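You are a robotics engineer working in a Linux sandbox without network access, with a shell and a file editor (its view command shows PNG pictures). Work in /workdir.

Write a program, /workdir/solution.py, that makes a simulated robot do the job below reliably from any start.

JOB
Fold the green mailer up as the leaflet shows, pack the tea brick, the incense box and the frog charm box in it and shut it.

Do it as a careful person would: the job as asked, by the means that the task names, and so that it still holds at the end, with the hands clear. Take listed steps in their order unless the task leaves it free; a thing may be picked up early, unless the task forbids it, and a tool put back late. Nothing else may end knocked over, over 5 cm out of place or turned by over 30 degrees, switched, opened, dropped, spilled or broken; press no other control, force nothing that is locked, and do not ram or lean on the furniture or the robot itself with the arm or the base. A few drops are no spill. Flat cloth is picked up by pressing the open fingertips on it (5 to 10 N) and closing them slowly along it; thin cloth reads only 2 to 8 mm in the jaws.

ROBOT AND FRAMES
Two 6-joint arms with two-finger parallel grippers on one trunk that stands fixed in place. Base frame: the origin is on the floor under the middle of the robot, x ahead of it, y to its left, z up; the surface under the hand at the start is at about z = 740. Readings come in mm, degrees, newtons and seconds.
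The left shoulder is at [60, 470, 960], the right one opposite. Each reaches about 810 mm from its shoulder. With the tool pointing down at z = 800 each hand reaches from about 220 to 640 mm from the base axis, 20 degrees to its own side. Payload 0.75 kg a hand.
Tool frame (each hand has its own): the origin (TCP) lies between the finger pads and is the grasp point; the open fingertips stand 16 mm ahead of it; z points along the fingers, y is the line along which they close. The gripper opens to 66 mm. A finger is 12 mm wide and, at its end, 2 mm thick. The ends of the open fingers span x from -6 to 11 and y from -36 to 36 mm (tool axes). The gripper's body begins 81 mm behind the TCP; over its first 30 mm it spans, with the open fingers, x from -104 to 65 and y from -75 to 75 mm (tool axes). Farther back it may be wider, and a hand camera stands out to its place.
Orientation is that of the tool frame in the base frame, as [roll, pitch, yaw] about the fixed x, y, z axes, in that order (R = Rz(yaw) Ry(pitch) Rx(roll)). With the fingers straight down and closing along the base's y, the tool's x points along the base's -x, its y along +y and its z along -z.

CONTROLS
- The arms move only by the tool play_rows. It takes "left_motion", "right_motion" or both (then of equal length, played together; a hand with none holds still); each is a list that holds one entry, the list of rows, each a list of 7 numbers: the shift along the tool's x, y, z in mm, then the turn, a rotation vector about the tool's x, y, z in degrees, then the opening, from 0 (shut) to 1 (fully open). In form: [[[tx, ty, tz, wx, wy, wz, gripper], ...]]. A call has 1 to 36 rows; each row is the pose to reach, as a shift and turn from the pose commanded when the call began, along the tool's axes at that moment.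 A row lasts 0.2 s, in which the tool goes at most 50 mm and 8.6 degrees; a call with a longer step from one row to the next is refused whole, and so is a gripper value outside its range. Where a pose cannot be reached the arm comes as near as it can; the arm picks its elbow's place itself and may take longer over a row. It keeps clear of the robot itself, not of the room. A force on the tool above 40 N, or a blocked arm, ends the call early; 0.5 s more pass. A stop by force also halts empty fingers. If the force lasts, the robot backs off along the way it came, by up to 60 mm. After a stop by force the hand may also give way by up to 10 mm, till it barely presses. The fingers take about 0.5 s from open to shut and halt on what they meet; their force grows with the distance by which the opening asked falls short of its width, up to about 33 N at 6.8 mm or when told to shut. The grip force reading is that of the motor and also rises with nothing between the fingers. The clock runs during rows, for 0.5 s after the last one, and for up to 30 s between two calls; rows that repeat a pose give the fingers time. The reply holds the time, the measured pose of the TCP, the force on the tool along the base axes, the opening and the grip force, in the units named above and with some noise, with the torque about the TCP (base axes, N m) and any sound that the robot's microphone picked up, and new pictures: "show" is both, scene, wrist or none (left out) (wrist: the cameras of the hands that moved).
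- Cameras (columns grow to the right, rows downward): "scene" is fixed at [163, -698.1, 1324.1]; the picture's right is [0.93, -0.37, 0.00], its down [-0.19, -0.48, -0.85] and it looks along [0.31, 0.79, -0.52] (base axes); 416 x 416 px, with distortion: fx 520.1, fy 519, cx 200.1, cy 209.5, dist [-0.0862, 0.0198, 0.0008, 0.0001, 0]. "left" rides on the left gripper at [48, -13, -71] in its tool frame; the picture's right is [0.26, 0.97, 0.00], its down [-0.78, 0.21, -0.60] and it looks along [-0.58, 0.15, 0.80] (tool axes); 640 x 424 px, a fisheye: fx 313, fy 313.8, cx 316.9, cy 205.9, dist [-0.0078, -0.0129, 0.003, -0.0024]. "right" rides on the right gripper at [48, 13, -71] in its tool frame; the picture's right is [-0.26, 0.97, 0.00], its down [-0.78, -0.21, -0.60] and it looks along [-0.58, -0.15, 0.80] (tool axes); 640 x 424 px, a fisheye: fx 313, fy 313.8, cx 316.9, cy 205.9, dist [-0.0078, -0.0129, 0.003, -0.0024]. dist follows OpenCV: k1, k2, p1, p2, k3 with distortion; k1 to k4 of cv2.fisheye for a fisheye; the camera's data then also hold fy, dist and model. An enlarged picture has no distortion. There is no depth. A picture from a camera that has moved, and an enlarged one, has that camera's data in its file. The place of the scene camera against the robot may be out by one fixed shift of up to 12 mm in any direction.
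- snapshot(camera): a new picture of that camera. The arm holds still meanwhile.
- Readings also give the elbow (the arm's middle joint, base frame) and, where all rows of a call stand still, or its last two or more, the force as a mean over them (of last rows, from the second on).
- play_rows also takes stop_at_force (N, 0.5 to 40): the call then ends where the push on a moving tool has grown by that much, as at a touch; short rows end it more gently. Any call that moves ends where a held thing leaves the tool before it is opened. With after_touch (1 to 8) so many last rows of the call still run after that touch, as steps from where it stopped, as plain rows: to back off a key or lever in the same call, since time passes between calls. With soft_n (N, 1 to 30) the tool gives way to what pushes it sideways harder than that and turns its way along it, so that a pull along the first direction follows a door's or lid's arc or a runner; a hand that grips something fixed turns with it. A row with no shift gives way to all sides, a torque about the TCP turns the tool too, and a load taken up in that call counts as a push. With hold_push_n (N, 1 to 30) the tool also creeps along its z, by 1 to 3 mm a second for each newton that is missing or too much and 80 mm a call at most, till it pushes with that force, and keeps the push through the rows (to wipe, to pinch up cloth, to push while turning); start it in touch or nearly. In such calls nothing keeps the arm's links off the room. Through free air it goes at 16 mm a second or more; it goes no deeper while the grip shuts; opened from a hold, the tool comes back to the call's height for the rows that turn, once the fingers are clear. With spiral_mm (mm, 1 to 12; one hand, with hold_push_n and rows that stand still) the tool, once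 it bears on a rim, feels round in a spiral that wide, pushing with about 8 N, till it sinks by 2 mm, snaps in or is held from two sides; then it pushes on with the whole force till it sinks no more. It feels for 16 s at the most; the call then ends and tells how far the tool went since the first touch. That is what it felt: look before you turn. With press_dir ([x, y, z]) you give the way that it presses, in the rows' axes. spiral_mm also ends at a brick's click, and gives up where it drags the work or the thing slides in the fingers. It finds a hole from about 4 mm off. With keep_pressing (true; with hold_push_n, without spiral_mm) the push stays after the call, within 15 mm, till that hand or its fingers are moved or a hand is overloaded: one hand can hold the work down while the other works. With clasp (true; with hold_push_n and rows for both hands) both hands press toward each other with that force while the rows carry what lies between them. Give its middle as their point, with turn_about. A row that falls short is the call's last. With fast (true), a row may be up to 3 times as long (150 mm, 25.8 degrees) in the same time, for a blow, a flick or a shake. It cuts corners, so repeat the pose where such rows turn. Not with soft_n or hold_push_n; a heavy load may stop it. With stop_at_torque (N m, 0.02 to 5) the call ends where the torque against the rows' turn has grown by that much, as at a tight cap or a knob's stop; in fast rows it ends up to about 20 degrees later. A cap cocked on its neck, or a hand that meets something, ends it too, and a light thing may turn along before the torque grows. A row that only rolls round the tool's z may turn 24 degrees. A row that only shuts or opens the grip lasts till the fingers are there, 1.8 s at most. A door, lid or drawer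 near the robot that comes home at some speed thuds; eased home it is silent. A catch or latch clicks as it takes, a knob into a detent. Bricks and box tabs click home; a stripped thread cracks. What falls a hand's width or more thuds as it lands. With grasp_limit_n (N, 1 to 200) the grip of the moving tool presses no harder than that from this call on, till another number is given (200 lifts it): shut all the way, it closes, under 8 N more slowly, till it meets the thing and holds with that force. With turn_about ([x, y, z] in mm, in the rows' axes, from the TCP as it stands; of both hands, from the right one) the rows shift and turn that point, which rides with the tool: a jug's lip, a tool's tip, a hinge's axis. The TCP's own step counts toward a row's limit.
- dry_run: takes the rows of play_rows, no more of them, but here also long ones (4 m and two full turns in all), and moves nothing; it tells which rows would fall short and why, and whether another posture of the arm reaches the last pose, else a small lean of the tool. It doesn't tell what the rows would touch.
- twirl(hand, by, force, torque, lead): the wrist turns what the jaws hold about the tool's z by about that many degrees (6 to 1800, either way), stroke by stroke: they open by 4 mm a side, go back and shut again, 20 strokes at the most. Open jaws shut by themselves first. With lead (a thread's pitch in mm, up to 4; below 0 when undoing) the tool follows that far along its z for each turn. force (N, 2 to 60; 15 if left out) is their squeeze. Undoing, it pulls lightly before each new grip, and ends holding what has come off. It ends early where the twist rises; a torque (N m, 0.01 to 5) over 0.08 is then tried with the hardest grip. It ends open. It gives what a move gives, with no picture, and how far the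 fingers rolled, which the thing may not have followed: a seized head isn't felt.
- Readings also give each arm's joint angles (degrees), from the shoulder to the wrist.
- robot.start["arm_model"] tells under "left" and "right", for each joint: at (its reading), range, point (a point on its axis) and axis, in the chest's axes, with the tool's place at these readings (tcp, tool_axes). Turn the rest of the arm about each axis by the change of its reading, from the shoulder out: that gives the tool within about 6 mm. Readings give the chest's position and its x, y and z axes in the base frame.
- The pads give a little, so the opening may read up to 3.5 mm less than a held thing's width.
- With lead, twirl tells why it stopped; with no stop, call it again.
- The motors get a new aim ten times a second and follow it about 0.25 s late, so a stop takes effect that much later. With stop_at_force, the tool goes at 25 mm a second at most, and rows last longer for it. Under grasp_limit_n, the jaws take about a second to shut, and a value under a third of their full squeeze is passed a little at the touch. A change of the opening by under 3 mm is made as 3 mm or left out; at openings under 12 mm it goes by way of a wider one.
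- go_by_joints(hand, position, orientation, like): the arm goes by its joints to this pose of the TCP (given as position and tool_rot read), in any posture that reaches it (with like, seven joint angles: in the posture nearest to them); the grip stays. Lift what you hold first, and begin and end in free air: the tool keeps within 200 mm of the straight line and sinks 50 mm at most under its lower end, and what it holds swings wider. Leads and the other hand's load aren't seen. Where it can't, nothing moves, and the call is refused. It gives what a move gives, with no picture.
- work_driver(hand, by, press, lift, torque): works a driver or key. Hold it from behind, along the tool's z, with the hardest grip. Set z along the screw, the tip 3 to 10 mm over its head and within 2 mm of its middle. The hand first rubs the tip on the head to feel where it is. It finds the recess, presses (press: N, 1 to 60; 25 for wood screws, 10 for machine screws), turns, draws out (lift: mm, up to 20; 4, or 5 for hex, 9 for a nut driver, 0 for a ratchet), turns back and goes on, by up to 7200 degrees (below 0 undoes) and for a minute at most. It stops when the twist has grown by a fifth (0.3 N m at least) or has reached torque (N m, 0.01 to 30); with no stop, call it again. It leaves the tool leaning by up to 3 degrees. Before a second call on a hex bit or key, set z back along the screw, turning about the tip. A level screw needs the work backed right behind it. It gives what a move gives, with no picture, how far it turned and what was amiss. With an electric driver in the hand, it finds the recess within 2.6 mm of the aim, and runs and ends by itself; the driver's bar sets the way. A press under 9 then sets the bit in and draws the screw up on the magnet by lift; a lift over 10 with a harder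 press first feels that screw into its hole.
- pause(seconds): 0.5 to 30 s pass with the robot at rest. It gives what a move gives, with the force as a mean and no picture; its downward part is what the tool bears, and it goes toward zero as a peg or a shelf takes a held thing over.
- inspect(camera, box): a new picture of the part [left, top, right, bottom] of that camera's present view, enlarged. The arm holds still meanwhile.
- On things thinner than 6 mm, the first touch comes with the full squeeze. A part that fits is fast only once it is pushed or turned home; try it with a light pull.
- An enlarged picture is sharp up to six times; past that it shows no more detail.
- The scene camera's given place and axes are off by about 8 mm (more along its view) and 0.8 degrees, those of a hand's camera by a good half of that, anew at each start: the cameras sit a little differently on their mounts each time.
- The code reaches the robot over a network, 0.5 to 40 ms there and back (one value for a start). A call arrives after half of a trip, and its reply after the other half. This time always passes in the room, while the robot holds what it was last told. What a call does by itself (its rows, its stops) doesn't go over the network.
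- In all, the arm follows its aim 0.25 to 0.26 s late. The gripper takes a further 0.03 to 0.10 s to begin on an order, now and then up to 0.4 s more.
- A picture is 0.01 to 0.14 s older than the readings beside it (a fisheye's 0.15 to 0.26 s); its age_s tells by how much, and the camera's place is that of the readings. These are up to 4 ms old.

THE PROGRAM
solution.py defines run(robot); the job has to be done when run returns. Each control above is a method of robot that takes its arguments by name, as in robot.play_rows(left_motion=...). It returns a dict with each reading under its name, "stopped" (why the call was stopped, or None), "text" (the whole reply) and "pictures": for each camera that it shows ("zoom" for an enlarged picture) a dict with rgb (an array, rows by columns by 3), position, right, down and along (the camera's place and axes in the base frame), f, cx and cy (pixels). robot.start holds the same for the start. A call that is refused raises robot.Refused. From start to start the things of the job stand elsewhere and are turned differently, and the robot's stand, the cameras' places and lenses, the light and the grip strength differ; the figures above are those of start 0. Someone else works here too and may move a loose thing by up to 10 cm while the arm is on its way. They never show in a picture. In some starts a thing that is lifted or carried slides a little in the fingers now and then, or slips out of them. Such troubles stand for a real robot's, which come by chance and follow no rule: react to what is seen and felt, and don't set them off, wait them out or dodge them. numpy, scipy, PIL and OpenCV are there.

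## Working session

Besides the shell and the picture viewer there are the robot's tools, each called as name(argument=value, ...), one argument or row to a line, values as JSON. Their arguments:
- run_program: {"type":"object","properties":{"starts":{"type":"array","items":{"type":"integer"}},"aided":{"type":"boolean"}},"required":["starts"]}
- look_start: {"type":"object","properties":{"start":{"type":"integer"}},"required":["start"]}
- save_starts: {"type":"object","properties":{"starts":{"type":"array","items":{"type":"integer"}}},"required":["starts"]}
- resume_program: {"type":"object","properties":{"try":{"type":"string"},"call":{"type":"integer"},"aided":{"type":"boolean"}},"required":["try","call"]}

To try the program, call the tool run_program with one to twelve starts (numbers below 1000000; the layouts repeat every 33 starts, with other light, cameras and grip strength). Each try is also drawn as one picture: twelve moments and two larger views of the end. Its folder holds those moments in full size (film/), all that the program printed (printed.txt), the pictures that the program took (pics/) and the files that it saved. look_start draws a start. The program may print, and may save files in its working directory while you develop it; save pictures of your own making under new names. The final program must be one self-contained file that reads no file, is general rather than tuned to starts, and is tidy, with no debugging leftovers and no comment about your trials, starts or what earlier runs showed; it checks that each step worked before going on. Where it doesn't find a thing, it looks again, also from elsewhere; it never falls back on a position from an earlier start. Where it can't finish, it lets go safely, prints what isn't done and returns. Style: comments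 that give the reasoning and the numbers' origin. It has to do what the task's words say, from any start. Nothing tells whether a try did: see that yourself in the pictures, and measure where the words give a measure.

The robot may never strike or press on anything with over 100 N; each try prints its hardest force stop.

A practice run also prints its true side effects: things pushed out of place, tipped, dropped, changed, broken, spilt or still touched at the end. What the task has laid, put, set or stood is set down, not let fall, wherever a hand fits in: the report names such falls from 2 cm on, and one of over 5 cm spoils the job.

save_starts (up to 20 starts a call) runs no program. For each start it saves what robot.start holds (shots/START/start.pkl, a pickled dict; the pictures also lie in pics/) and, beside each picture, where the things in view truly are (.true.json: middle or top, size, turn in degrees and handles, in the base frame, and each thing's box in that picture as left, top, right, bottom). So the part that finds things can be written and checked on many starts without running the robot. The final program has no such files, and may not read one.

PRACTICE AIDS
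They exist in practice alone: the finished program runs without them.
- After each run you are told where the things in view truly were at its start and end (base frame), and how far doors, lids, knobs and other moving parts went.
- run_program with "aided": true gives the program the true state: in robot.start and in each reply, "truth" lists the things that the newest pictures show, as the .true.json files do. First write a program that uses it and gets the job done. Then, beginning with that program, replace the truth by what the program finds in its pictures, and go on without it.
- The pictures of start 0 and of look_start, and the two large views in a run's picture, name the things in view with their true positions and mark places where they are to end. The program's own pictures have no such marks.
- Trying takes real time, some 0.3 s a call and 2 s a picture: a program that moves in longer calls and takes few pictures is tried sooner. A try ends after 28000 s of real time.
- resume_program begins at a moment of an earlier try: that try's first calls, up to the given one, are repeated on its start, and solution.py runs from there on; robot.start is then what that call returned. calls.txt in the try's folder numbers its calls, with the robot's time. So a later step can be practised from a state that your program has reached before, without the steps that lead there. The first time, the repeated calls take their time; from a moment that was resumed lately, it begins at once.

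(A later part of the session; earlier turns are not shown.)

```bash
cd /workdir/src; cat i_pack.py j_plan.py s_run.py
```

```text
    # -- The three small boxes

    LEAN = 13  # of the hand in the mailer: its camera then misses the lid, and its fingers the front wall, by 5 mm
    LEANS = (LEAN, 0, 26)  # on the open table

    def holding(self, at, yaw, lean=LEAN, grip=0.):
        """The hand on an item whose underside's middle is `at`. It holds it 4 mm behind the middle, 5 mm up."""
        return Pose(at + rz(yaw) @ vec(4, 0, 5), rz(yaw) @ upright(180, -lean), grip)

    def local(self, item):
        return self.frame.T @ (item.at - self.mailer.origin), item.yaw - self.mailer.yaw

    def carries(self, item, to, yaws, leans):
        """The best way to take the item to a place, at one of the yaws: room, arm, and poses from above the item
        to above the place. It is carried low, so that it cannot fall far."""
        at, yaw = self.local(item)
        cloud, best, low = self.standing([item.name]), (0, None, None), 24 * UP
        for arm, lean, first in itertools.product(self.arms.values(), leans, (yaw, yaw + 180)):
            grasp = self.holding(at, first, lean, (item.size[1] + 20) / 66)
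            enter = [grasp.moved(80 * UP), grasp, grasp]
            room = min(self.clearance(arm, enter, cloud), 30) - abs(lean - self.LEAN) / 6
            room += np.clip(clutter_distance(hand_points(*self.to_base(grasp), 1)) / 20, -4, 0)
            if room <= max(best[0], 13):
                continue
            for last, order in itertools.product(yaws, (1, 3, 1 / 3)):
                short = wrap(last - first)
                for spin in (short, short - 360 * np.sign(short)):
                    way = [self.holding(at + k * (to - at) + low, first + k ** order * spin, lean, item.size[1] / 66)
                           for k in np.linspace(0, 1, 13 + int(abs(spin) / 8))]
                    if room - abs(spin) / 90 > best[0]:
                        score = min(room, self.clearance(arm, enter + way, cloud)) - abs(spin) / 90
                        best = max(best, (score, arm, enter + way), key=lambda option: option[0])
        return best

    def drag(self, item):
        """Draws an item that lies too far off for a grip nearer, with a fingertip on its top."""
        at, _ = self.local(item)
        arm = self.arms[1 if item.at[1] > 0 else -1]
        cloud = np.vstack([self.mailer.cloud(), *(points for name, points in self.things.items() if name != item.name)])
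        around = KDTree(cloud[cloud[:, 2] < TABLE + 25, :2])

        def merit(step):
            room = min(around.query((item.cloud() + k * step)[:, :2])[0].min() for k in (.3, .65, 1))
            return 5 * min(room, 14) - norm((item.at + step - (450, 300 * arm.sign, TABLE)))
        step = self.frame.T @ max((length * rz(way)[:, 0] for way in range(90, 271, 15) for length in (35, 65)), key=merit)
        top, back = at + item.size[2] * UP, self.frame.T @ (arm.shoulder - item.at)

        def stroke(look, lean):
            pose = Pose(top, rz(atan2(back[1], back[0])) @ upright(look, lean))
            return [pose.moved(50 * UP), pose.moved(10 * UP), pose], [pose.moved(step), pose.moved(step + 50 * UP)]
        strokes = {(look, lean): stroke(look, lean) for look in range(0, 360, 45) for lean in (15, 25, 35, 45, 55)}
        down, away = self.ranked(arm, strokes, [item.name])[0]
        self.approach(arm, down + away)
        self.go(arm, down[1])
        self.go(arm, down[2], down[2].moved(push=-7 * UP), speed=2)
        self.go(arm, away[0].moved(push=-7 * UP + step / 35), speed=6)
        self.peek_arm(arm, 'dragged')
        self.lift_off(arm, 50 * UP)
        item.at = item.at + self.frame @ step
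        self.things[item.name] = item.cloud()
        self.find_items()

    def is_still_there(self, item, arm, within):
        """Whether the hand over the item sees it within so many mm, and 1.5 times as many degrees, of where it was."""
        at, yaw = item.at, item.yaw
        if not self.look_at(item, arm):
            self.find_items()
            return False
        return norm(item.at - at) < within and abs(wrap(2 * (item.yaw - yaw))) / 2 < 1.5 * within

    def pick(self, item, to, yaws, leans):
        """Takes the item up and carries it to just above a place; returns the arm that holds it."""
        for _ in range(9):
            room, arm, poses = self.carries(item, to, yaws, leans)
            self.report('carry', item.name, arm and arm.name, room)
            if room < 13:
                self.drag(item)
                continue
            self.stand_back(self.arms[-arm.sign])
            self.approach(arm, poses)
            grasp = poses[1]
            if self.is_still_there(item, arm, 2):
                self.go(arm, grasp.moved(20 * UP))
                if self.is_still_there(item, arm, 7):
                    break
        else:
            raise Trouble(f'the {item.name} cannot be gripped')
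        self.go(arm, grasp, speed=5)
        self.go(arm, *[grasp.moved(grip=0)] * 6, grasp_limit_n=8)
        self.peek_arm(arm, 'gripped')
        if abs(arm.gap - item.size[1]) > 6:
            raise Trouble(f'the {item.name} is not in the jaws')
        arm.load = item
        del self.things[item.name]
        self.go(arm, *(pose.moved(grip=0) for pose in poses[3:]), slips=False)
        self.peek_arm(arm, 'carried')
        return arm

    def release(self, arm, spare):
        """Opens the jaws by so many mm and goes up."""
        item, pose = arm.load, self.aim(arm).moved(grip=min((arm.gap + spare) / 66, 1))
        arm.load, heading = None, atan2(*(self.frame @ pose.axes[:, 1])[1::-1]) - 90
        item.at, item.yaw = self.mailer.origin + self.frame @ (pose.at * (1, 1, 0)) - 4 * rz(heading)[:, 0], heading
        self.go(arm, pose, pose, grasp_limit_n=200)
        self.go(arm, *(pose.moved(-height * pose.axes[:, 2]) for height in (20, 85)), speed=8)
        self.things[item.name] = item.cloud()

    def move(self, item, to, yaw):
        arm = self.pick(item, to, (yaw, yaw + 180), self.LEANS)
        self.go(arm, self.aim(arm).moved(-24 * UP), speed=4, slips=False)
        self.release(arm, 18)
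        self.is_still_there(item, arm, 0)

    def needed_room(self, slant):
        """Points of the table that the blank will pass over, or on which the fingers will work."""
        now, slant = vec(self.mailer.x, self.mailer.y, self.mailer.yaw), vec(*slant)
        square, shares = vec(*SQUARE_PLACE), np.linspace(0, 1, 9)
        clouds = [Mailer(*now + k * (slant - now)).cloud() for k in shares]
        clouds += [Mailer(*slant + k * (square - slant), {'back': 90}).cloud() for k in shares]
        clouds.append(block_points(vec(-145, -50, 0), vec(305, 50, 1)) @ rz(slant[2]).T + (*slant[:2], TABLE))
        clouds.append(block_points(vec(-60, -370, 0), vec(40, 370, 1)) + (*square[:2], TABLE))
        cloud = np.vstack(clouds)
        return KDTree(cloud[cloud[:, 2] < TABLE + 25, :2])

    def is_in_the_way(self, item, needed):
        return needed.query(item.cloud()[:, :2])[0].min() < 9

    def free_places(self, item, needed):
        """Places (point, yaw) on the item's side of the work where it is out of the way, the best first."""
        others = KDTree(np.vstack([points for name, points in self.things.items() if name != item.name])[:, :2])
        moved, options = copy.copy(item), []
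        for x, y, moved.yaw in itertools.product(range(290, 571, 10), range(-320, 341, 10), range(0, 180, 45)):
            # Behind the left end of the work stands a tall cover, which the hand has to miss.
            if y * item.at[1] > 0 and abs(y) > 150 and (x < 420 or -320 < y < 260):
                moved.at = vec(x, y, TABLE)
                points = moved.cloud()[:, :2]
                room = min(needed.query(points)[0].min(), others.query(points)[0].min() - 10,
                           points[:, 0].min() - TABLE_EDGE + 8, 610 - points[:, 0].max(), 28)
                if room > 13:
                    options.append((room - norm(moved.at - item.at) / 40, moved.at, moved.yaw))
        return [option[1:] for option in sorted(options, key=lambda option: -option[0])]

    def set_aside(self, item, needed):
        self.hands_off()
        self.face(1)
        for at, yaw in self.free_places(item, needed)[:60:6]:
            to, yaw = self.frame.T @ (at - self.mailer.origin), yaw - self.mailer.yaw
            if self.carries(item, to, (yaw, yaw + 180), self.LEANS)[0] > 13:
                self.report('aside', item.name, at, yaw + self.mailer.yaw)
                return self.move(item, to, yaw)
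        self.drag(item)

    def put_in(self, item, y, height):
        """Sets the item down in the mailer, its long side along x, 8 mm clear of the back wall and of the tuck flap."""
        self.hands_off()
        self.face(1)
        side = np.sign(item.at[1])
        beside = vec(-15, 270 * side, 0)
        if self.carries(item, beside, [0], [self.LEAN])[0] < 16:
            self.report('aside', 'regrip', item.name)
            self.move(item, beside, 0)  # to be gripped anew, the way that the mailer takes it
        arm = self.pick(item, beside, [0], [self.LEAN])
        self.locate()
        self.go(arm, *(self.holding(vec(*at), 0) for at in ((-15, 170 * side, 40), (-15, 150 * side, 84), (-6, y, 84))), slips=False)
        self.peek_arm(arm, 'over')
        place = self.holding(vec(4, y, CARD + height), 0)
        self.go(arm, place.moved(22 * UP - X), speed=10, slips=False)
        self.go(arm, place, speed=4)
        self.peek_arm(arm, 'down')
        self.release(arm, 5)
        if not self.look_inside(item, CARD + height):
            self.find_items()
        self.peek_arm(arm, 'left')
    # -- The steps in their order

    def recover(self):
        """After a step has gone wrong: whatever is carried is set down, and both hands back off."""
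        for arm in self.arms.values():
            try:
                if arm.load and arm.gap > 20:
                    self.put_back(arm)
                arm.load = None
                if not np.allclose(arm.goal, self.WATCH, atol=3):
                    self.let_go(arm)
            except Trouble:
                self.anchor(arm)
        self.hands_off()

    def put_back(self, arm):
        """Lowers the item that the arm carries to the table, or to the mailer's floor if it is over that."""
        pose = self.aim(arm)
        if abs(pose.at[0]) < 100 and 45 < abs(pose.at[1]) < 150:
            pose = pose.moved(Y * (170 * np.sign(pose.at[1]) - pose.at[1]))
        self.go(arm, pose, pose.moved((CARD + 5 - pose.at[2]) * UP), speed=6)
        self.release(arm, 5)

    def achieve(self, what, *stages, tries=3, look=None):
        """Works through the stages (action, test), looking after each action which is the last whose test holds.
        An action is told how often it has been tried."""
        tried = [0] * len(stages)
        while True:
            (look or self.locate)()
            stage = max((k + 1 for k, (_, test) in enumerate(stages) if test()), default=0)
            self.report_stage(what, stage, tried)
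            if stage == len(stages):
                return
            if tried[stage] == tries:
                raise Trouble(what)
            try:
                if not look:
                    self.keep_in_place(1 if tried[stage] else 2.2)
                stages[stage][0](tried[stage])
            except Trouble as trouble:
                self.report_trouble(trouble)
                self.recover()
                if look:
                    self.locate()
                    self.find_items()
            tried[stage] += 1

    def bent_by(self, angle, *creases):
        return lambda: self.fold(*creases) >= angle

    def place_blank(self, x, y, yaw):
        side, self.station = self.side, None
        move = self.tow if min(self.fold(('front ear', 1)), self.fold(('front ear', -1))) > 70 else self.slide
        try:
            self.achieve('sliding the mailer into place', (lambda _: move(x, y, yaw), lambda: self.astray(x, y, yaw) < 1), tries=5)
        except Trouble:
            if self.astray(x, y, yaw) > 4:
                raise
        finally:
            self.station = x, y, yaw
            self.face(side)

    def astray(self, x, y, yaw):
        return max(norm(self.mailer.origin - (x, y, TABLE)) / 8, abs(wrap(self.mailer.yaw - yaw)) / 3)

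    def keep_in_place(self, limit):
        """The strokes leave the arms little to spare, so a mailer that has strayed is brought back."""
        if self.station and self.astray(*self.station) > limit:
            self.place_blank(*self.station)

    def make_room(self):
        """The blank is laid aslant, so that both its ends are in reach, and what lies in the way is set aside. If there
        is no place for that yet, there is one once the blank has moved."""
        def bother(slant):
            needed = self.needed_room(slant)
            return abs(wrap(slant[2] - self.mailer.yaw)) / 25 + sum(
                1 if self.free_places(item, needed) else 4 for item in self.items if self.is_in_the_way(item, needed))
        slant = min(SLANT_PLACES, key=bother)
        for _ in range(2):
            needed = self.needed_room(slant)
            for item in self.items:
                self.achieve(f'setting the {item.name} aside', (lambda _: self.set_aside(item, needed), lambda: not (
                    self.is_in_the_way(item, needed) and self.free_places(item, needed))), look=lambda: None)
            if self.astray(*slant) < 1:
                break
            self.place_blank(*slant)
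            self.find_items()
        self.station = slant

    def raise_walls(self):
        """A crease keeps only half of its bend, so each wall is bent nearly flat onto the base."""
        near = -1 if self.mailer.yaw > 0 else 1
        self.face(near)
        self.achieve('lifting the front wall', (lambda n: self.scoop(FRONT_FLAP, 50, [(22, 35)], 12 + 1.5 * n),
                                                self.bent_by(12, 'front')), tries=6)
        self.mark('front1')
        self.face(-near)
        on_lid, on_side = [(160, -10), (150, -10), (140, -10), (140, -45), (126, -10)], [(0, -145), (0, -152)]
        self.achieve('raising the back wall',
                     (lambda n: self.scoop(TUCK_FLAP, 50, on_lid, 10 + 3 * n), self.bent_by(12, 'tuck')),
                     (lambda _: self.lift_by(TUCK_FLAP, 'back', 0, 120, [on_lid, on_side], -12), self.bent_by(40, 'back')),
                     (lambda _: self.raise_back(), self.bent_by(74, 'back')), tries=4)
        self.mark('back')
        self.place_blank(*SQUARE_PLACE)
        self.mark('square')
        self.achieve('raising the front wall', (lambda _: self.raise_front(), self.bent_by(74, 'front')))

    def fold_ears(self):
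        for side, wall in itertools.product((1, -1), ('back', 'front')):
            self.face(side)
            self.achieve('folding the ears in', (lambda _: self.fold_ear(wall, 170), self.bent_by(78, (wall + ' ear', 1))))
        self.mark('ears')

    def make_sides(self):
        self.achieve('standing the back wall up', (lambda n: self.stand_back_wall((-1, 1)[n % 2]), self.bent_by(81, 'back')))
        for side in (1, -1):
            self.face(side)
            self.achieve('raising the side walls and rolling them in',
                         (lambda n: self.scoop(INNER_FLAP, 66, [(12, 10), (6, 0), (6, -20), (0, -20)], 10 + 2 * n),
                          self.bent_by(15, *SIDE_CREASES[1:])),
                         (lambda _: self.lift_by(Flap(SIDE_CREASES[1:], ('inner', 1), (-10, INNER_END)), ('side', 1), 7, 70,
                                                 [BASE_POINTS] * 2, 0), self.bent_by(18, ('side', 1))),
                         (lambda n: self.roll_side(n == 3), lambda: ('side', self.side) not in self.creases), tries=4)
            self.mark(f'side{side}')
        self.hands_off()

    def is_inside(self, item):
        return np.abs(self.local(item)[0][:2] / (WALL, EAR)).max() < 1

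    def pack(self):
        """The two long boxes go side by side on the floor, a fingertip apart, and the small one on the tea brick. That
        leaves 30 mm at each end for the lid's wings, which come down aslant."""
        self.locate()
        self.keep_in_place(2.2)
        self.find_items()
        tea, side = self.items[0], np.sign(self.items[0].at[1])
        for item, y, height in zip(self.items, (23, -28, 16), (0, 0, tea.size[2])):
            self.achieve(f'packing the {item.name}', (lambda _: self.put_in(item, y * side, height), lambda: self.is_inside(item)),
                         look=lambda: None)
            self.packed.append(item)
        self.things.clear()

    def fold_and_shut(self, tried):
        """A wing that has caught on something may be bent back, which is hard to see edge on: it is folded anew."""
        last = 1 if self.mailer.yaw > 0 else -1  # the hand that the mailer is turned to suit goes on to shut it
        if self.fold('lid') < 15:  # beyond that the wings are already in the box
            self.face(1)
            self.achieve('folding the tuck flap', (lambda n: self.fold_tuck(112 + 8 * n), self.bent_by(45, 'tuck')))
            self.mark('tuck')
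            for side in (-last, last):
                self.face(side)
                if tried:
                    self.fold_wing(172)
                self.achieve('folding the wings', (lambda n: self.fold_wing(171 + n), self.bent_by(86, ('wing', 1))))
            self.mark('wings')
        self.face(last)
        self.shut()

    def close_lid(self):
        self.achieve('shutting the lid', (self.fold_and_shut, self.bent_by(64, 'lid')),
                     (lambda _: self.press_lid(), self.bent_by(88, 'lid')))
def run(robot):
    job = Job(robot)
    to_do = [('finding the mailer', job.survey), ('finding the three boxes', job.find_items), ('making room', job.make_room),
             ('raising the front and back walls', job.raise_walls), ('folding the ears in', job.fold_ears),
             ('making the side walls', job.make_sides), ('packing the three boxes', job.pack), ('shutting the mailer', job.close_lid)]
    try:
        while to_do:
            to_do[0][1]()
            del to_do[0]
        print('The mailer is folded, packed and shut.')
    except Exception as error:  # whatever it was, the hands have to let go
        print(f'Gave up: {error}. Not done: {", ".join(what for what, _ in to_do)}.')
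        try:
            job.recover()
        except Exception as error:
            print(f'The hands are not clear: {error}.')
```

```bash
cd /workdir/src; cat h_shut.py k_look.py z_dev.py t1.py t2.py t4.py dry.py; cat ../dev/ed.py ../dev/retry.py
```

```text
    # -- The lid

    def fold_tuck(self, top):
        """Pinches the tuck flap from the side and rolls it over. A mere push would bend the lid's crease instead."""
        arm, first, rest = self.own, self.fold('tuck'), set_after(top)

        def stroke(look, slant):
            def at(angle, grip=0.):
                pose = Pose((TUCK + 33, 46, CARD / 2), rz(-slant) @ upright(look, 0, 90), grip)
                return self.riding('tuck', pose, {'tuck': angle})
            enter, leave = at(first, .5), at(rest, .5)
            return ([enter.moved(-55 * enter.axes[:, 2]), enter, at(first), at(first)], [at(a) for a in steps(first, top, 5)],
                    [*(at(a) for a in steps(top, rest, 8)), leave, leave, leave.moved(-55 * leave.axes[:, 2])])
        strokes = {(look, 0, slant): stroke(look, slant) for look in (0, 180) for slant in (10, 20, 30)}
        enter, roll, leave = self.ranked(arm, strokes, ['tuck'])[0]
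        tuck = [self.shaped({'tuck': a}).cloud([name for name in PANELS if name != 'tuck']) for a in (60, 90, top)]
        self.hold_front(np.vstack([self.sweep(arm, enter + roll + leave), *tuck]), 22, 18)
        self.approach(arm, enter + roll + leave)
        self.go(arm, *enter, speed=10)
        self.peek('pinched')
        self.go(arm, *roll)
        self.peek('rolled')
        self.go(arm, *leave, speed=10)
        self.expect({'tuck': rest})
        self.let_go(self.other)

    def hold_rim(self):
        """The other hand pins the box by the far side wall, with the edges of its fingers: a tip could sink into that
        strip and stick. It is 10 mm wide, and the lid's wing passes close by. Returns points on that hand."""
        arm, pose = self.other, Pose((-8, -85, 75), upright(90, 0, -78), .5)
        for tries_left in (2, 1, 0, -1):
            if arm.push.any() and (np.abs(self.where(arm).at - pose.at) < (10, 4, 8)).all():
                return hand_points(*arm.pose(arm.goal), arm.grip)
            if tries_left < 0:
                raise Trouble('no hold on the side wall')
            self.hands_off()
            self.locate()
            self.bear_down(arm, [pose.moved(vec(0, -35, 30)), pose.moved(12 * UP), pose], 22)
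            self.check_hold()
            self.report('rim', self.where(arm).at)

    def fold_wing(self, top):
        """One finger takes the wing round till it nearly lies on the lid, while the other backs the lid."""
        arm, wing, holder = self.own, ('wing', 1), self.hold_rim()
        first = min(self.fold(wing) - 15, 50)

        def stroke(look, lean):
            poses = []
            for angle in [first, *steps(first, top, 6)]:
                point = self.spot(wing, vec(LID + 52, WING + np.interp(angle, (40, 120), (46, 36)), -.5), {wing: angle})
                behind = self.spot('lid', vec(LID + 52, 0, -np.interp(angle, (90, 130), (12, .5))))[0]
                axes = rz(np.interp(angle, (0, 80), (-25, 0))) @ upright(look, 0, lean)
                poses.append(finger_at(point, axes, X, np.clip((behind - point[0]) / 66, 0, 1)))
            leave = poses[:-int((top - 65) / 6):-2]
            return [poses[0].moved(-50 * poses[0].axes[:, 2]), *poses], leave + [leave[-1].moved(vec(0, 45, 30))]
        strokes = {(look, 0, lean): stroke(look, lean) for look in (90, -90) for lean in (50, 60, 70)}
        push, leave = self.ranked(arm, strokes, ['lid', wing], holder)[0]
        self.approach(arm, push + leave)
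        self.go(arm, *push, speed=10)
        self.peek('wing')
        self.go(arm, *leave)
        self.expect({wing: set_after(top)})

    def shut(self):
        """One finger bends the tuck flap in while the other pushes the lid down."""
        arm, holder = self.own, self.hold_rim()
        lid, first = self.fold('lid'), self.fold('tuck') - 15

        def stroke(look, aside, y):
            def wedge(lid, tuck):
                shape, lean = {'lid': lid, 'tuck': tuck}, np.interp(lid, (0, 50, 72), (0, -18, -25))
                point = self.spot('tuck', vec(TUCK + np.interp(lid, (50, 72), (34, 22)), y, -.5), shape)
                normal, on_lid = self.placed('lid', shape)[0][:, 2], self.spot('lid', vec(TUCK, y, -.5), shape)
                gap = (on_lid - point) @ normal / (ry(lean)[:, 0] @ normal) + np.interp(tuck, (60, 100), (15, 0))
                push = -UP * np.interp(tuck, (first + 15, first + 40), (0, 2.5))
                return finger_at(point, ry(lean) @ upright(look, 0, aside), X, np.clip(gap / 66, 0, 1), push)
            poses = [wedge(lid, tuck) for tuck in [first, *steps(first, 118, 6)]]
            poses += [wedge(angle, np.interp(angle, (50, 72), (118, 106))) for angle in steps(lid, 72, 3)]
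            last = poses[-1]
            on_lid = self.placed('lid', {'lid': 72})
            point = on_lid[0].T @ (last.at + last.axes[:, 1] * np.sign(last.axes[0, 1]) * 33 * last.grip - on_lid[1])
            press = [finger_at(self.spot('lid', point, {'lid': angle}), ry(np.interp(angle, (72, 78), (-25, 3))) @ upright(look, 0, aside),
                               -X, np.interp(angle, (72, 75, 80), (last.grip, last.grip + .05, 1)), -5 * UP) for angle in steps(72, 90, 1.5)]
            return [poses[0].moved(-30 * poses[0].axes[:, 2]), *poses], press
        strokes = {(look, 0, aside, y): stroke(look, aside, y) for look in (90, -90) for aside in (15, 20, 25, 30) for y in (-25, -10)}
        carry, press = self.ranked(arm, strokes, ['lid', 'tuck', 'front'], holder)[0]
        self.approach(arm, carry + press)
        for part in (carry[:-16], carry[-16:-8], carry[-8:], press):
            self.go(arm, *part, speed=10 if part is not press else 8)
            self.peek('shutting')
            if norm(self.where(arm).at - self.aim(arm).at) > 13:  # a lid that moves freely holds the hand back by 7 at most
                self.anchor(arm)
                self.expect({'lid': 45})
                raise Trouble('the lid has caught on something')
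        for force in (12, 20):
            self.go(arm, *[press[-1].moved(push=-force * UP)] * 2)
        self.peek('pressed')
        self.expect({'lid': 90, 'tuck': 90})
        self.let_go(self.other)
        self.hands_off()

    def press_lid(self):
        """Presses home a lid whose flaps have entered the box. Each press takes it some 7 mm further."""
        pose = Pose(self.spot('lid', vec(TUCK - 12, 0, 0)), upright(180, -self.LEAN))
        self.hands_off()
        self.bear_down(self.own, [pose.moved(height * UP) for height in (40, 12, 0)], 18)
        for _ in range(4):
            self.press(self.own, 18)
        self.expect({'lid': 90})
        self.hands_off()

    # -- Looking

    def picture(self, arm):
        _, q, picture = self.photo(arm)
        return arm.camera(picture, q)

    def watch(self, arm):
        picture = shifted(self.picture(arm), arm.watch_error)
        picture['votes'][arm.other_green & (picture['votes'] > 0)] = 0
        return picture

    def locate(self, *pictures):
        """The free hands step back and look where the mailer is and how it is folded. If they can make no sense of
        what they see, a hand that holds it lets go and looks too."""
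        free = [arm for arm in self.arms.values() if not (arm.push.any() or arm.load)]
        for arm in free:
            self.stand_back(arm)
        if not self.stirred:
            return
        guesses, views = [self.mailer, *self.earlier], list(map(self.watch, free))
        self.mailer, misfit = track_mailer([*views, *pictures], guesses, self.creases)
        if len(views) == 2 and self.packed == self.items:
            likeness, angle = lid_by_print(views, self.mailer)
            if likeness > .6:
                self.mailer = self.mailer.changed({'lid': angle})
        self.earlier, self.stirred = [], False
        self.report_look(guesses, misfit, len(free), len(pictures))
        if misfit > 1000 and any(arm.push.any() for arm in self.arms.values()):
            self.earlier = guesses
            self.hands_off()
            self.locate()

    def sees(self, item, picture, around, reach, least=.58):
        """Whether the item shows in the picture, noting where. Other things on the table match by 0.5 at the most.
        Glare or distance may leave less than that, which is still enough just where the item was last."""
        worth, at, yaw = find_item(picture, item, around, reach)
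        if item.at is not None and norm((at - item.at)[:2]) < 8:
            least = .3
        self.report_item(item, worth, at, yaw, least)
        if worth > least:
            item.at, item.yaw = at, yaw
            self.things[item.name] = item.cloud()
        return worth > least

    def find_items(self):
        """Each hand looks over its half of the table, from one place after another while an item is missing."""
        missing = [item for item in self.items if item not in self.packed]
        for q, arm in itertools.product(self.SEARCH, self.arms.values()):
            if missing:
                self.stand_back(self.arms[-arm.sign])
                self.swing(arm, vec(*q), 1)
                picture = self.picture(arm)
                missing = [item for item in missing if not self.sees(item, picture, (450, 200 * arm.sign, TABLE), 270)]
        self.hands_off()
        for item in missing:
            if not (self.locked and self.look_inside(item, CARD)):
                raise Trouble(f'the {item.name} is not to be seen')

    def look_at(self, item, arm):
        """A hand that is over the item looks at it, and around it as far as someone may have moved it."""
        return self.sees(item, self.picture(arm), item.at, 120)

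    def look_inside(self, item, height):
        """A hand looks down into the mailer. Glare may hide part of an item, but nothing else there is like it."""
        arm = self.arms[1]
        self.hands_off()
        self.face(1)
        self.approach(arm, [Pose((-20, 0, 125), upright(180, -self.LEAN), 1)])
        found = self.sees(item, self.picture(arm), self.mailer.origin + height * UP, 80, .42)
        self.stand_back(arm)
        return found



import pickle, time, traceback
from PIL import Image
np.set_printoptions(precision=1, suppress=True, linewidth=200)
TRUE={'front wall':'front','back wall':'back','lid':'lid','tuck flap':'tuck'}
for _w,_s in(('left',1),('right',-1)):
    for _a,_b in(('front ear','front ear'),('back ear','back ear'),('lid wing','wing'),('outer wall','side'),('wall top','top'),('inner wall','inner')): TRUE[f'{_w} {_a}']=(_b,_s)
ZOOM=()
def short(k): return k if isinstance(k,str) else ''.join(w[0] for w in k[0].split()).upper()+'-+'[k[1]>0]
def fm(v,k=0): return ' '.join(f'%.{k}f'%x for x in v)
class Dev(Job):
    def __init__(s,robot):
        super().__init__(robot); s.log=[]; s.T={}; s.n=0; s.k=0; s.off=np.zeros(3); s.t=0
        if 'STATE' in globals():
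            st=min(map(pickle.loads,STATE),key=lambda st:sum(norm(a.q-st['arms'][k]['q'])+norm(a.shoulder-st['arms'][k]['shoulder'])+100*abs(st['rest'].get('t',0)-robot.start['time']) for k,a in s.arms.items()))
            for k,a in s.arms.items(): a.__dict__.update(st['arms'][k])
            s.__dict__.update(st['rest']); s.mailer=Mailer(*st['mailer']); s.face(s.side); s.stirred=True
            for i,v in zip(s.items,st.get('items',[])): i.at,i.yaw=v
            s.packed=[i for i in s.items if i.name in st.get('packed',[])]
        s.note(robot.start,'start')
    def say(s,*w):
        with open('trace.txt','a') as f: print(s.n,*[round(x,1) if isinstance(x,float) else x for x in w],file=f)
    def mark(s,name):
        m=s.mailer
        st={'arms':{k:a.__dict__ for k,a in s.arms.items()},'mailer':(m.x,m.y,m.yaw,m.folds),'rest':{k:v for k,v in s.__dict__.items() if k not in('robot','arms','own','other','mailer','log','items','earlier','packed')},'packed':[i.name for i in s.packed],'items':[(i.at,i.yaw) for i in s.items]}
        pickle.dump(st,open(f'state_{name}.pkl','wb')); open('marks.txt','a').write(f'{name} {s.n}\n'); s.say('== mark',name,'t',s.t)
    def note(s,r,control):
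        for t in r.get('truth') or []: s.T[t['name'].replace('green mailer ','')]=dict(t,n=s.n)
        m=s.mailer; s.t=r.get('time',s.t)
        s.log.append(dict(r,control=control,n=s.n,side=s.side,off=s.off,mailer=m and (m.x,m.y,m.yaw,dict(m.folds)),items=[(i.at,i.yaw) for i in s.items],arm={k:dict(q=a.q,goal=a.goal,gap=a.gap,errors=a.errors,grip=a.grip,sent=a.sent,push=a.push) for k,a in s.arms.items()}))
    def call(s,control,**kw):
        try: r=super().call(control,**kw)
        except s.robot.Refused as e: s.n+=1; s.say('! refused',control,str(e)[:200]); raise
        s.n+=1; s.note(r,control)
        odd=[l for l in r['text'].split('\n') if not l.startswith(('left_','right_','chest','time')) and 'joints allow' not in l and 'stops so far' not in l and l.strip()]
        if odd and control=='play_rows': s.say('!',str(odd)[:250])
        return r
    def true_place(s):
        t=s.T['green mailer']; A=[(0,0)]; B=[t['centre'][:2]]
        for n,xy in(('front wall',(-50.5,0)),('back wall',(50.5,0)),('left outer wall',(0,88.3)),('right outer wall',(0,-88.3))):
            if n in s.T and s.T[n]['n']==t['n']: A.append(xy); B.append(s.T[n]['pivot'][:2])
        A=np.array(A,float);B=np.array(B,float)
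        return least_squares(lambda x:np.r_[(A@rz(x[2])[:2,:2].T+x[:2]-B).ravel(),wrap(x[2]-t['yaw']-90)],[*B[0],wrap(t['yaw']+90)]).x
    def true_folds(s,age=99999): return {k:s.T[n]['now'] for n,k in TRUE.items() if n in s.T and s.T[n]['n']>=s.n-age}
    def tie(s):
        if not s.T: return
        p=s.true_place(); m=s.mailer; d=m.yaw-p[2]; s.off=np.r_[vec(m.x,m.y)-rz(d)[:2,:2]@p[:2],d]; s.say('tie',p,s.off)
    def truth(s):
        p=s.true_place(); xy=rz(s.off[2])[:2,:2]@p[:2]+s.off[:2]; return Mailer(*xy,p[2]+s.off[2],{**s.mailer.folds,**s.true_folds(2)})
    def report_look(s,guesses,misfit,n,extra):
        m=s.mailer; s.log[-1]['look']=dict(watch={k:(a.watch_error,a.other_green) for k,a in s.arms.items()},n=n,extra=extra,guesses=[(g.x,g.y,g.yaw,g.folds) for g in guesses],est=(m.x,m.y,m.yaw,m.folds),creases=list(s.creases),misfit=misfit)
        g=guesses[0]; new=[f'{short(k)}={m.folds[k]:.0f}' for k in CREASES if any(abs(x.folds[k]-m.folds[k])>4 for x in guesses)]
        if not s.T: return s.say('look',n,extra,'mis',misfit,'m',fm((m.x,m.y,m.yaw),1),*new)
        t=s.truth(); s.log[-1]['look']['true']=(t.x,t.y,t.yaw,t.folds); d=vec(m.x-t.x,m.y-t.y,m.yaw-t.yaw)
        bad=[f'{short(k)}={t.folds[k]:.0f}{m.folds[k]-t.folds[k]:+.0f}' for k in s.creases if abs(m.folds[k]-t.folds[k])>(18 if k[0] in('top','inner') or t.folds[k]<0 else 7)]
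        s.say('LOOK' if bad or misfit>80 or np.abs(d).max()>3.5 else 'look',n,extra,'mis',misfit,'d',fm(d,1),*new,*(['WRONG']+bad if bad else []))
    def report_item(s,item,worth,at,yaw,least):
        t=s.T.get(item.name); w=['item',item.name[:3],'w %.2f'%worth,'ok' if worth>least else 'no',fm(at[:2]),'%.0f'%yaw]
        if t: w+=['d',fm(at[:2]-rz(s.off[2])[:2,:2]@t['centre'][:2]-s.off[:2],1),'%.0f'%wrap(yaw-t['yaw']-s.off[2])]
        if worth>least or least<.5 or item.at is not None and norm(at-item.at)<130: s.say(*w)
    def peek(s,tag=''):
        if not s.T: return
        if tag in ZOOM: s.zoom(s.own,None)
        t=s.T['green mailer']; F=s.frame.T; a=s.own; o=s.other; p=s.true_place()
        s.say('  ',tag,'at',fm(s.where(a).at),'miss',fm(s.where(a).at-s.aim(a).at,1),'F',fm(F@a.force),'gap',a.gap,'| oF',fm(F@o.force),'| m',fm((*p,t['tilt']),1),s.changes())
    def zoom(s,a,point,half=60):
        tcp,R=a.pose(a.q); p=s.mailer.origin+s.frame@(s.where(a).at if point is None else point)
        cam=dict(position=tcp+R@vec(48,-13*a.sign,-71),right=R@vec(.26*a.sign,.97,0),down=R@vec(-.78,.21*a.sign,-.6),along=R@vec(-.58,.15*a.sign,.8),f=313,cx=317,cy=206,model='fisheye',dist=[0,0,0,0])
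        u,v=np.clip(project(cam,p)[0],(half,half),(640-half,424-half)); s.call('inspect',camera=a.name,box=[int(u-half),int(v-half),int(u+half),int(v+half)])
    def peek_arm(s,a,tag):
        if not s.T: return
        p=s.true_place()
        its=[f"{i.name[:3]} {fm(rz(-p[2])@(vec(*t['centre'])-vec(*p[:2],TABLE)))} {wrap(2*(t['yaw']-p[2]))/2:.0f}/{t['tilt']}" for i in s.items for t in[s.T[i.name]] if t['n']==s.n]
        s.say('  ',tag,'at',fm(s.where(a).at),'miss',fm(s.where(a).at-s.aim(a).at,1),'F',fm(s.frame.T@a.force),'gap',a.gap,'| m',fm(p,1),*its)
    def changes(s):
        seen=s.__dict__.setdefault('seen',{}); new={k:v for k,v in s.true_folds().items() if abs(v-seen.get(k,0))>1.5}; seen.update(new)
        return ' '.join(f'{short(k)}={v:.0f}' for k,v in new.items())
    def report(s,*w): s.say('    ',*w)
    def report_stage(s,what,stage,tried):
        m=s.mailer; s.say('#',what,s.side,'stage',stage,tried,'m',fm((m.x,m.y,m.yaw)),s.changes())
    def report_trouble(s,e): s.say('TROUBLE',repr(e)[:200],[f'{f.name}:{f.lineno}' for f in traceback.extract_tb(e.__traceback__)][1:7])
    def save(s):
        pickle.dump(s.log,open('log.pkl','wb'))
def run(robot):
    b=Dev(robot)
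    try: trial(b); print('END',b.n,b.t)
    except Exception as e:
        b.report_trouble(e); print('FAIL',b.n,repr(e)[:200]); b.save(); b.recover()
    finally: b.save()
def trial(b):
    b.survey(); b.tie(); b.find_items()
    b.mark('cal')
    for step in(b.make_room,b.raise_walls,b.fold_ears,b.make_sides,b.pack,b.close_lid):
        step(); b.mark(step.__name__)
def trial(b):
    if not b.T and 'STATE' not in globals():
        b.mailer=Mailer(*SQUARE_PLACE,{'front':70,'back':76,'lid':0,'tuck':15,**{(w+' ear',s):92 for w in('front','back') for s in(1,-1)}}); b.station=SQUARE_PLACE
    for step in(b.make_sides,b.pack,b.close_lid)[:3 if b.T else 1]:
        step(); b.mark(step.__name__)
def trial(b):
    if not b.T and 'STATE' not in globals():
        m=b.mailer
        b.mailer=Mailer(m.x,m.y,m.yaw,{'front':90,'back':90,'lid':0,'tuck':15,**{(w,s):90 for w in('front ear','back ear','side','top','inner') for s in(1,-1)}}); b.locked={1,-1}; b.station=SQUARE_PLACE
        b.creases=['front','back','lid','tuck',('wing',1),('wing',-1)]
        for i,p in zip(b.items,((400,270),(330,-290),(480,-280))): i.at=vec(*p,TABLE); i.yaw=0; b.things[i.name]=i.cloud()
        if os.environ.get('NOKEEP'): b.station=None
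    for step in(b.pack,b.close_lid):
        step(); b.mark(step.__name__)
# [L=layout] dry.py trial.py : runs a trial without the robot, printing margins per move
import pickle,glob,sys,time,os
open('/workdir/tmp/all%d.py'%os.getpid(),'w').write(src:=''.join(open(f).read() for f in sorted(glob.glob('/workdir/src/[a-s]_*.py'))+['/workdir/src/z_dev.py']+sys.argv[1:2]))
os.rename('/workdir/tmp/all%d.py'%os.getpid(),'/workdir/tmp/all.py')
exec(compile(src,'/workdir/tmp/all.py','exec'))
LAY=pickle.load(open('/workdir/tmp/lay.pkl','rb')); V=int(os.environ.get('V',1))
class Fake:
    start=pickle.load(open('/workdir/shots/14/start.pkl','rb'))
    class Refused(Exception): pass
class Dry(Dev):
    def __init__(s,L):
        super().__init__(Fake); s.T={}; s.lay=LAY[L]; t=s.lay['green mailer']; s.mailer=Mailer(*t['centre'][:2],wrap(t['yaw']+90)); s.acc={}; s.rows=0
        if M: s.mailer=Mailer(*M)
        s.low={}
        for a in s.arms.values(): a.goal=a.q=a.sent=s.PARK.copy()
    def call(s,c,**k):
        for a in s.arms.values():
            a.q=a.goal.copy(); a.force=-a.push; a.gap=a.grip*66 or (s.want if k.get('grasp_limit_n')==8 or a.load else 55 if k.get('grasp_limit_n',9)<=3 else 2)
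        s.locked|={s.side} if s.own.push[2]<-20 and s.aim(s.own).at[2]>65 and s.fold(('side',1))>85 else set(); s.t+=.5+.2*max([len(v[0]) for n,v in k.items() if n.endswith('motion')]+[0]); s.n+=1
        return {'stopped':None,'text':''}
    def photo(s,a): pass
    def by_joints(s,a,q): a.goal=a.q=a.sent=q.copy()
    def play(s,tr,**o):
        for a,rows in tr.items():
            ot=s.arms[-a.sign]; O=hand_points(*ot.pose(ot.goal),ot.grip)
            for q,g,_ in rows:
                p,R=a.pose(q); P=hand_points(p,R,g)
                v=[a.ease(q),deck_distance(P),hand_distance(p,R,g,O) if len(tr)==1 else 60,P[-len(BODY_POINTS):,2].min()-TABLE,leaflet_distance(P),np.abs(P[P[:,2]<TABLE+45,1]).max(initial=0)*-1]
                s.acc[a.name]=np.minimum(s.acc.get(a.name,[999]*6),v)
        super().play(tr,**o)
    def say(s,*w):
        if V or w[0] in('TROUBLE',) or str(w[1:2])=="('aside',)": print(*[round(x,1) if isinstance(x,float) else x for x in w])
    def report_stage(s,what,stage,tried):
        s.what=what[:3]+what.split()[-1][:4] if what else ''
        if s.acc: s.say('      ease/deck/hand/table/leaf/low y',*[f"{h} {v.round().astype(int)}" for h,v in s.acc.items()]); s.acc={}
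        s.say('#',what,s.side,stage,tried,'t',s.t)
    def peek(s,tag=''):
        if V>1: s.report_stage(tag,'','')
    def rehearse(s,a,p):
        r=super().rehearse(a,p)
        if sys._getframe(1).f_code.co_name=='approach': s.low[s.what]=min(s.low.get(s.what,99),round(r[0]))
        return r
    def picture(s,a): pass
    def watch(s,a): pass
    def report_look(s,*a): pass
    def mark(s,n): pass
    def sees(s,i,*a):
        if i.at is None: s.true_item(i)
        s.want=i.size[1]; s.things[i.name]=i.cloud(); return True
    def drag(s,i): a=i.at; super().drag(i); print('drag',i.name,fm(i.at[:2]-a[:2]))
    def true_item(s,i):
        t=s.lay[i.name]; i.at,i.yaw=vec(*t['centre'][:2],TABLE),t['yaw']; s.things[i.name]=i.cloud()
    def tie(s): pass
    def survey(s): pass
track_mailer=lambda p,g,c:(g[0],0)
Ms=eval('['+os.environ.get('M','None')+']'); Ms=Ms if Ms[0] is None or hasattr(Ms[0],'__len__') else [Ms]
for L,M in itertools.product(eval(os.environ.get('L','22')+','),Ms):
    t=time.time(); b=Dry(L); b.what=''
    try: trial(b); r='ok'
    except Trouble as e: b.report_trouble(e); r='FAIL'
    print('layout',L,M or '',r,'cpu %.0f'%(time.time()-t),'sim %.0f'%b.t,'calls',b.n,*([f'{k}={v}' for k,v in b.low.items() if v<24] if M else []),flush=True)
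# ed.py : rep(file, old, new) with a check that old occurs once
def rep(f,old,new):
    p='/workdir/src/'+f; s=open(p).read(); assert s.count(old)==1,(f,s.count(old),old[:60]); open(p,'w').write(s.replace(old,new))
def cut(f,start,end,new):
    p='/workdir/src/'+f; s=open(p).read(); assert s.count(start)==1,(f,s.count(start),start[:60]); a=s.index(start); b=s.index(end,a) if end else len(s); open(p,'w').write(s[:a]+new+s[b:])
import sys,re
for d in sys.argv[1:]:
    out=[]; prev=None
    for l in open(d+'/trace.txt'):
        w=l.split()
        if w[1]=='TROUBLE':
            t=re.sub(r"\s*\[.*","",l.split('TROUBLE')[1].strip())[9:70]+' @'+','.join(re.findall(r"'(\w+):\d+",l)[:2])
            if t!=prev: out.append(f'{w[0]} T:{t}')
            prev=t
        m=re.search(r'# (.*) (-?1) stage (\d) \[(.*)\]',l)
        if m:
            k=int(m[3]); tr=eval('['+m[4]+']')
            if k<len(tr) and tr[k]>0 and 'sliding' not in m[1]: out.append(f'{w[0]} again {m[1][:28]} {m[2]} s{k} #{tr[k]}')
    print(d[5:],*out,sep='\n   ')
```

```bash
cd /workdir; for s in 72 77 84 67 69; do echo "== $s"; awk '/mark raise_walls/{f=1} f{print} /mark ears/{exit}' runs/115_start$s/trace.txt | grep -v "press\|^[0-9]* look" | cut -c1-170 | sed -n 5,17p; done
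```

```text
== 72
262    in at 46 54 17 miss -1.8 1.5 -2.3 F -0 1 0 gap 0.0 | oF 2 3 20 | m 415.2 1.0 3.2 0.0 back=70 BE+=170
267 # folding the ears in 1 stage 1 [1] m 408 -0 3 BE+=90
267 # folding the ears in 1 stage 0 [0] m 408 -0 3 
267      choose (210, 0, (40, 25), (0, 15, 35)) 25.7
269      pin [   0. -125.    3.] [-0.  0. -1.] 18.9
279    in at -49 53 19 miss -1.2 0.2 -0.0 F -2 1 -1 gap 0.0 | oF 2 -0 15 | m 430.1 -2.1 -2.6 0.0 front=106 FE+=8
284 # folding the ears in 1 stage 0 [1] m 423 -3 -2 front=86
284 # sliding the mailer into place 1 stage 0 [0] m 423 -3 -2 
288      slide [  0. 175.   4.] [ 0.  0. -1.]
289      slide [   0. -175.    4.] [ 0.  0. -1.]
293    slid at -34 178 4 miss 0.8 0.8 -0.3 F 7 -2 12 gap 0.0 | oF 7 1 12 | m 404.0 0.7 -0.7 0.0 
298 # sliding the mailer into place 1 stage 1 [1] m 397 -1 -0 
298      choose (210, 0, (40, 25), (0, 15, 35)) 25.7
== 77
250      slide [   0. -175.    4.] [ 0.  0. -1.]
254    slid at -35 177 4 miss 2.9 2.2 -0.1 F 6 0 12 gap 0.0 | oF 6 1 10 | m 396.3 3.7 -1.0 0.0 
259 # sliding the mailer into place 1 stage 1 [1] m 396 2 -1 
259      choose (300, 0, (55, 55), (-25, 5, 30)) 15.0
259      pin [  6. -40.   3.] [ 0.1  0.2 -1. ] 13.2
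269    in at 46 53 18 miss -1.5 0.0 -1.2 F -2 -0 0 gap 0.0 | oF 3 2 19 | m 396.6 4.0 -1.0 0.0 back=69 BE+=172
272 # folding the ears in 1 stage 1 [1] m 398 2 -1 BE+=92
272 # folding the ears in 1 stage 0 [0] m 398 2 -1 
272      choose (210, 0, (40, 25), (0, 15, 35)) 26.2
274      pin [  6. -40.   3.] [-0.   0.6 -0.8] 12.0
287    in at -49 53 19 miss -1.4 0.0 0.2 F -2 1 -0 gap 0.0 | oF 3 -1 20 | m 409.2 -1.8 -8.1 0.0 front=106 FE+=5
292 # folding the ears in 1 stage 0 [1] m 409 -3 -8 front=85
292 # sliding the mailer into place 1 stage 0 [0] m 409 -3 -8 
== 84
229    in at 47 54 16 miss -1.1 1.0 -2.5 F -0 0 -1 gap 0.0 | oF -1 -1 18 | m 398.2 0.4 -1.9 0.0 back=68 BE+=172
232 # folding the ears in 1 stage 1 [1] m 404 -0 -2 BE+=91
232 # folding the ears in 1 stage 0 [0] m 404 -0 -2 
232      choose (210, 0, (40, 25), (0, 15, 35)) 25.9
234      pin [  6. -40.   3.] [-0.   0.6 -0.8] 12.8
247    in at -47 54 19 miss 0.4 0.6 -0.2 F -0 0 -1 gap 0.0 | oF 3 -3 20 | m 410.8 -4.6 -8.8 0.0 front=107 back=70 FE+=6
252 # folding the ears in 1 stage 0 [1] m 417 -6 -9 front=86
252 # sliding the mailer into place 1 stage 0 [0] m 417 -6 -9 
258      slide [  0. 175.   4.] [ 0.  0. -1.]
259      slide [   0. -175.    4.] [ 0.  0. -1.]
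263    slid at -47 177 3 miss 2.1 2.3 -0.5 F 6 1 12 gap 0.0 | oF -5 -6 7 | m 392.3 2.3 -2.2 0.0 
268 # sliding the mailer into place 1 stage 1 [1] m 398 1 -2 
268      choose (210, 0, (40, 25), (0, 15, 35)) 25.9
== 67
273    in at 45 54 16 miss -2.6 1.0 -2.5 F -1 2 1 gap 0.0 | oF 1 1 16 | m 413.0 1.8 5.2 0.0 back=70 BE+=171
276 # folding the ears in 1 stage 1 [1] m 413 0 5 BE+=91
276 # folding the ears in 1 stage 0 [0] m 413 0 5 
276      choose (210, 0, (40, 25), (0, 15, 35)) 24.6
278      pin [  6. -40.   3.] [-0.   0.6 -0.8] 10.6
290    in at -45 54 18 miss 2.1 1.1 -1.0 F 0 2 -1 gap 0.0 | oF -0 -1 17 | m 413.6 3.0 4.8 0.0 front=68 FE+=172
295 # folding the ears in 1 stage 1 [1] m 414 2 5 FE+=92
295 # folding the ears in -1 stage 0 [0] m 414 2 5 
295 # sliding the mailer into place -1 stage 0 [0] m 414 2 5 
301      slide [  0. 175.   4.] [ 0.  0. -1.]
302      slide [   0. -175.    4.] [ 0.  0. -1.]
306    slid at -4 173 3 miss -1.1 -0.6 -1.1 F 3 2 9 gap 0.0 | oF 4 -1 9 | m 400.0 0.3 1.4 0.0 
311 # sliding the mailer into place 1 stage 1 [1] m 399 -1 1 
== 69
266    in at 45 54 17 miss -2.5 0.9 -2.0 F -1 3 0 gap 0.0 | oF 1 1 20 | m 411.6 0.2 2.9 0.0 back=69 BE+=170
271 # folding the ears in 1 stage 1 [1] m 408 0 3 BE+=90
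271 # folding the ears in 1 stage 0 [0] m 408 0 3 
271      choose (210, 0, (40, 25), (0, 15, 35)) 25.8
273      pin [  6. -40.   3.] [-0.   0.6 -0.8] 11.9
285    in at -45 53 19 miss 2.8 0.4 0.3 F 3 -2 -0 gap 0.0 | oF 3 1 17 | m 412.4 0.8 2.9 0.0 front=71 FE+=172
290 # folding the ears in 1 stage 1 [1] m 409 1 3 FE+=92
290 # folding the ears in -1 stage 0 [0] m 409 1 3 
290      choose (300, 0, (55, 55), (-15, 10, 35)) 22.9
296      pin [  6. -40.   3.] [-0.  0. -1.] 11.2
305    in at 46 53 17 miss -1.8 0.4 -1.9 F -3 2 2 gap 0.0 | oF -0 -1 19 | m 412.0 0.4 2.7 0.0 BE-=169
308 # folding the ears in -1 stage 1 [1] m 408 0 3 BE-=90
308 # folding the ears in -1 stage 0 [0] m 408 0 3 
```

```bash
cd /workdir; for d in runs/109_start* runs/110_start* runs/115_start*; do echo -n "${d#runs/} "; awk '/mark raise_walls/{f=1} f&&/# folding the ears/{c++} f&&c==3&&/choose/{print $3,$4,$5,$6,$7,$8,$9,$10} f&&c==3&&/ in at/{for(i=19;i<=NF;i++)printf "%s ",$i; print ""; exit}' $d/trace.txt | tr '\n' ' '; grep -m1 -A0 "raising the front wall.*stage 1" $d/trace.txt | grep -o "front=[0-9]*"; done; cat dev/tru.py
```

```text
109_start33 (210, 0, (40, 25), (0, 15, 35)) 26.0 -0 -1 17 | m 406.2 2.0 -2.0 0.0 front=69 FE+=172  front=87
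109_start35 (210, 0, (40, 25), (0, 15, 35)) 26.0 1 -0 17 | m 391.6 1.6 1.7 0.0 front=69 FE+=172  front=84
109_start37 (210, 0, (40, 25), (0, 15, 35)) 25.0 0 -1 14 | m 408.8 5.0 3.2 0.0 front=60 FE+=172  front=86
109_start38 (210, 0, (40, 25), (0, 15, 35)) 25.5 1 0 22 | m 406.2 -4.0 -3.2 0.0 front=70 FE+=172  front=86
109_start41 (210, 0, (40, 25), (0, 15, 35)) 24.4 1 2 21 | m 413.4 0.6 6.2 0.0 front=71 FE+=172  front=85
109_start43 (210, 0, (40, 25), (0, 15, 35)) 26.0 1 1 20 | m 405.8 2.0 2.6 0.0 front=70 FE+=172  front=86
109_start45 (240, 0, (45, 35), (-8, 5, 25)) 26.1 0 1 19 | m 406.4 -10.0 3.5 0.0 front=73 FE+=170  front=85
109_start47 (210, 0, (40, 25), (0, 15, 35)) 26.2 3 1 20 | m 413.0 -5.2 -3.1 0.0 front=66 FE+=172  front=86
110_start50 (210, 0, (40, 25), (0, 15, 35)) 24.3 2 1 16 | m 407.0 2.0 2.6 0.0 front=63 FE+=172  front=85
110_start52 (210, 0, (40, 25), (0, 15, 35)) 25.4 1 2 16 | m 415.0 2.2 -3.9 0.0 front=64 FE+=172  front=84
110_start54 (210, 0, (45, 35), (-8, 5, 25)) 24.9 0 0 20 | m 408.6 4.8 4.1 0.0 front=68 FE+=172  front=86
110_start56 (210, 0, (40, 25), (0, 15, 35)) 25.9 4 2 16 | m 412.7 -10.3 -8.1 0.0 front=109 FE+=4  front=86
110_start58 front=86
110_start60 (210, 0, (40, 25), (0, 15, 35)) 25.5 -0 -1 18 | m 402.0 -4.0 -3.8 0.0 front=63 FE+=172  front=86
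110_start62 (210, 0, (40, 25), (0, 15, 35)) 25.2 3 1 19 | m 408.8 5.6 4.1 0.0 front=71 FE+=172  front=86
110_start64 (210, 0, (40, 25), (0, 15, 35)) 25.8 -1 -2 16 | m 416.3 0.1 -7.4 0.0 front=105 FE+=4  front=86
110_start65 (210, 0, (40, 25), (0, 15, 35)) 25.8 1 -5 25 | m 414.0 -6.0 -9.1 0.0 front=105 back=71 FE+=6  front=86
115_start67 (210, 0, (40, 25), (0, 15, 35)) 24.6 -0 -1 17 | m 413.6 3.0 4.8 0.0 front=68 FE+=172  front=85
115_start69 (210, 0, (40, 25), (0, 15, 35)) 25.8 3 1 17 | m 412.4 0.8 2.9 0.0 front=71 FE+=172  front=86
115_start72 (210, 0, (40, 25), (0, 15, 35)) 25.7 2 -0 15 | m 430.1 -2.1 -2.6 0.0 front=106 FE+=8  front=86
115_start73 (240, 0, (45, 35), (-8, 5, 25)) 25.7 1 1 16 | m 408.6 -3.0 1.0 0.0 front=72 FE+=172  front=86
115_start75 (180, 0, (40, 25), (0, 15, 35)) 27.0 2 -8 28 | m 431.0 -7.0 -15.1 1.0 front=108 FE+=16 S+=-3 T+=2  front=86
115_start77 (210, 0, (40, 25), (0, 15, 35)) 26.2 3 -1 20 | m 409.2 -1.8 -8.1 0.0 front=106 FE+=5  front=84
115_start79 (210, 0, (40, 25), (0, 15, 35)) 26.4 front=86
115_start81 (210, 0, (40, 25), (0, 15, 35)) 25.9 1 1 18 | m 403.6 -1.8 -2.9 0.0 front=70 FE+=172  front=86
115_start84 (210, 0, (40, 25), (0, 15, 35)) 25.9 3 -3 20 | m 410.8 -4.6 -8.8 0.0 front=107 back=70 FE+=6  front=86
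115_start86 (210, 0, (40, 25), (0, 15, 35)) 25.4 -1 -1 16 | m 403.6 4.0 -1.6 0.0 front=69 FE+=172  front=86
# tru.py run_start n0 n1 keys...
exec(open('/workdir/dev/ds.py').read())
for arg in sys.argv[1:]:
    d,n0,n1=arg.split(':'); L=pickle.load(open(f'/workdir/runs/{d}/log.pkl','rb')); print(arg)
    for e in L:
        if int(n0)<=e['n']<=int(n1) and e.get('truth'):
            f={short(TRUE[k]):t['now'] for t in e['truth'] for k in [t['name'].replace('green mailer ','')] if k in TRUE}
            s='+' if e['side']>0 else '-'
            print(' ',e['n'],*[f"{k}={f.get(k,'?')}" for k in ('front','back','lid','FE'+s,'BE'+s,'S'+s,'T'+s,'I'+s,'W'+s)])
```

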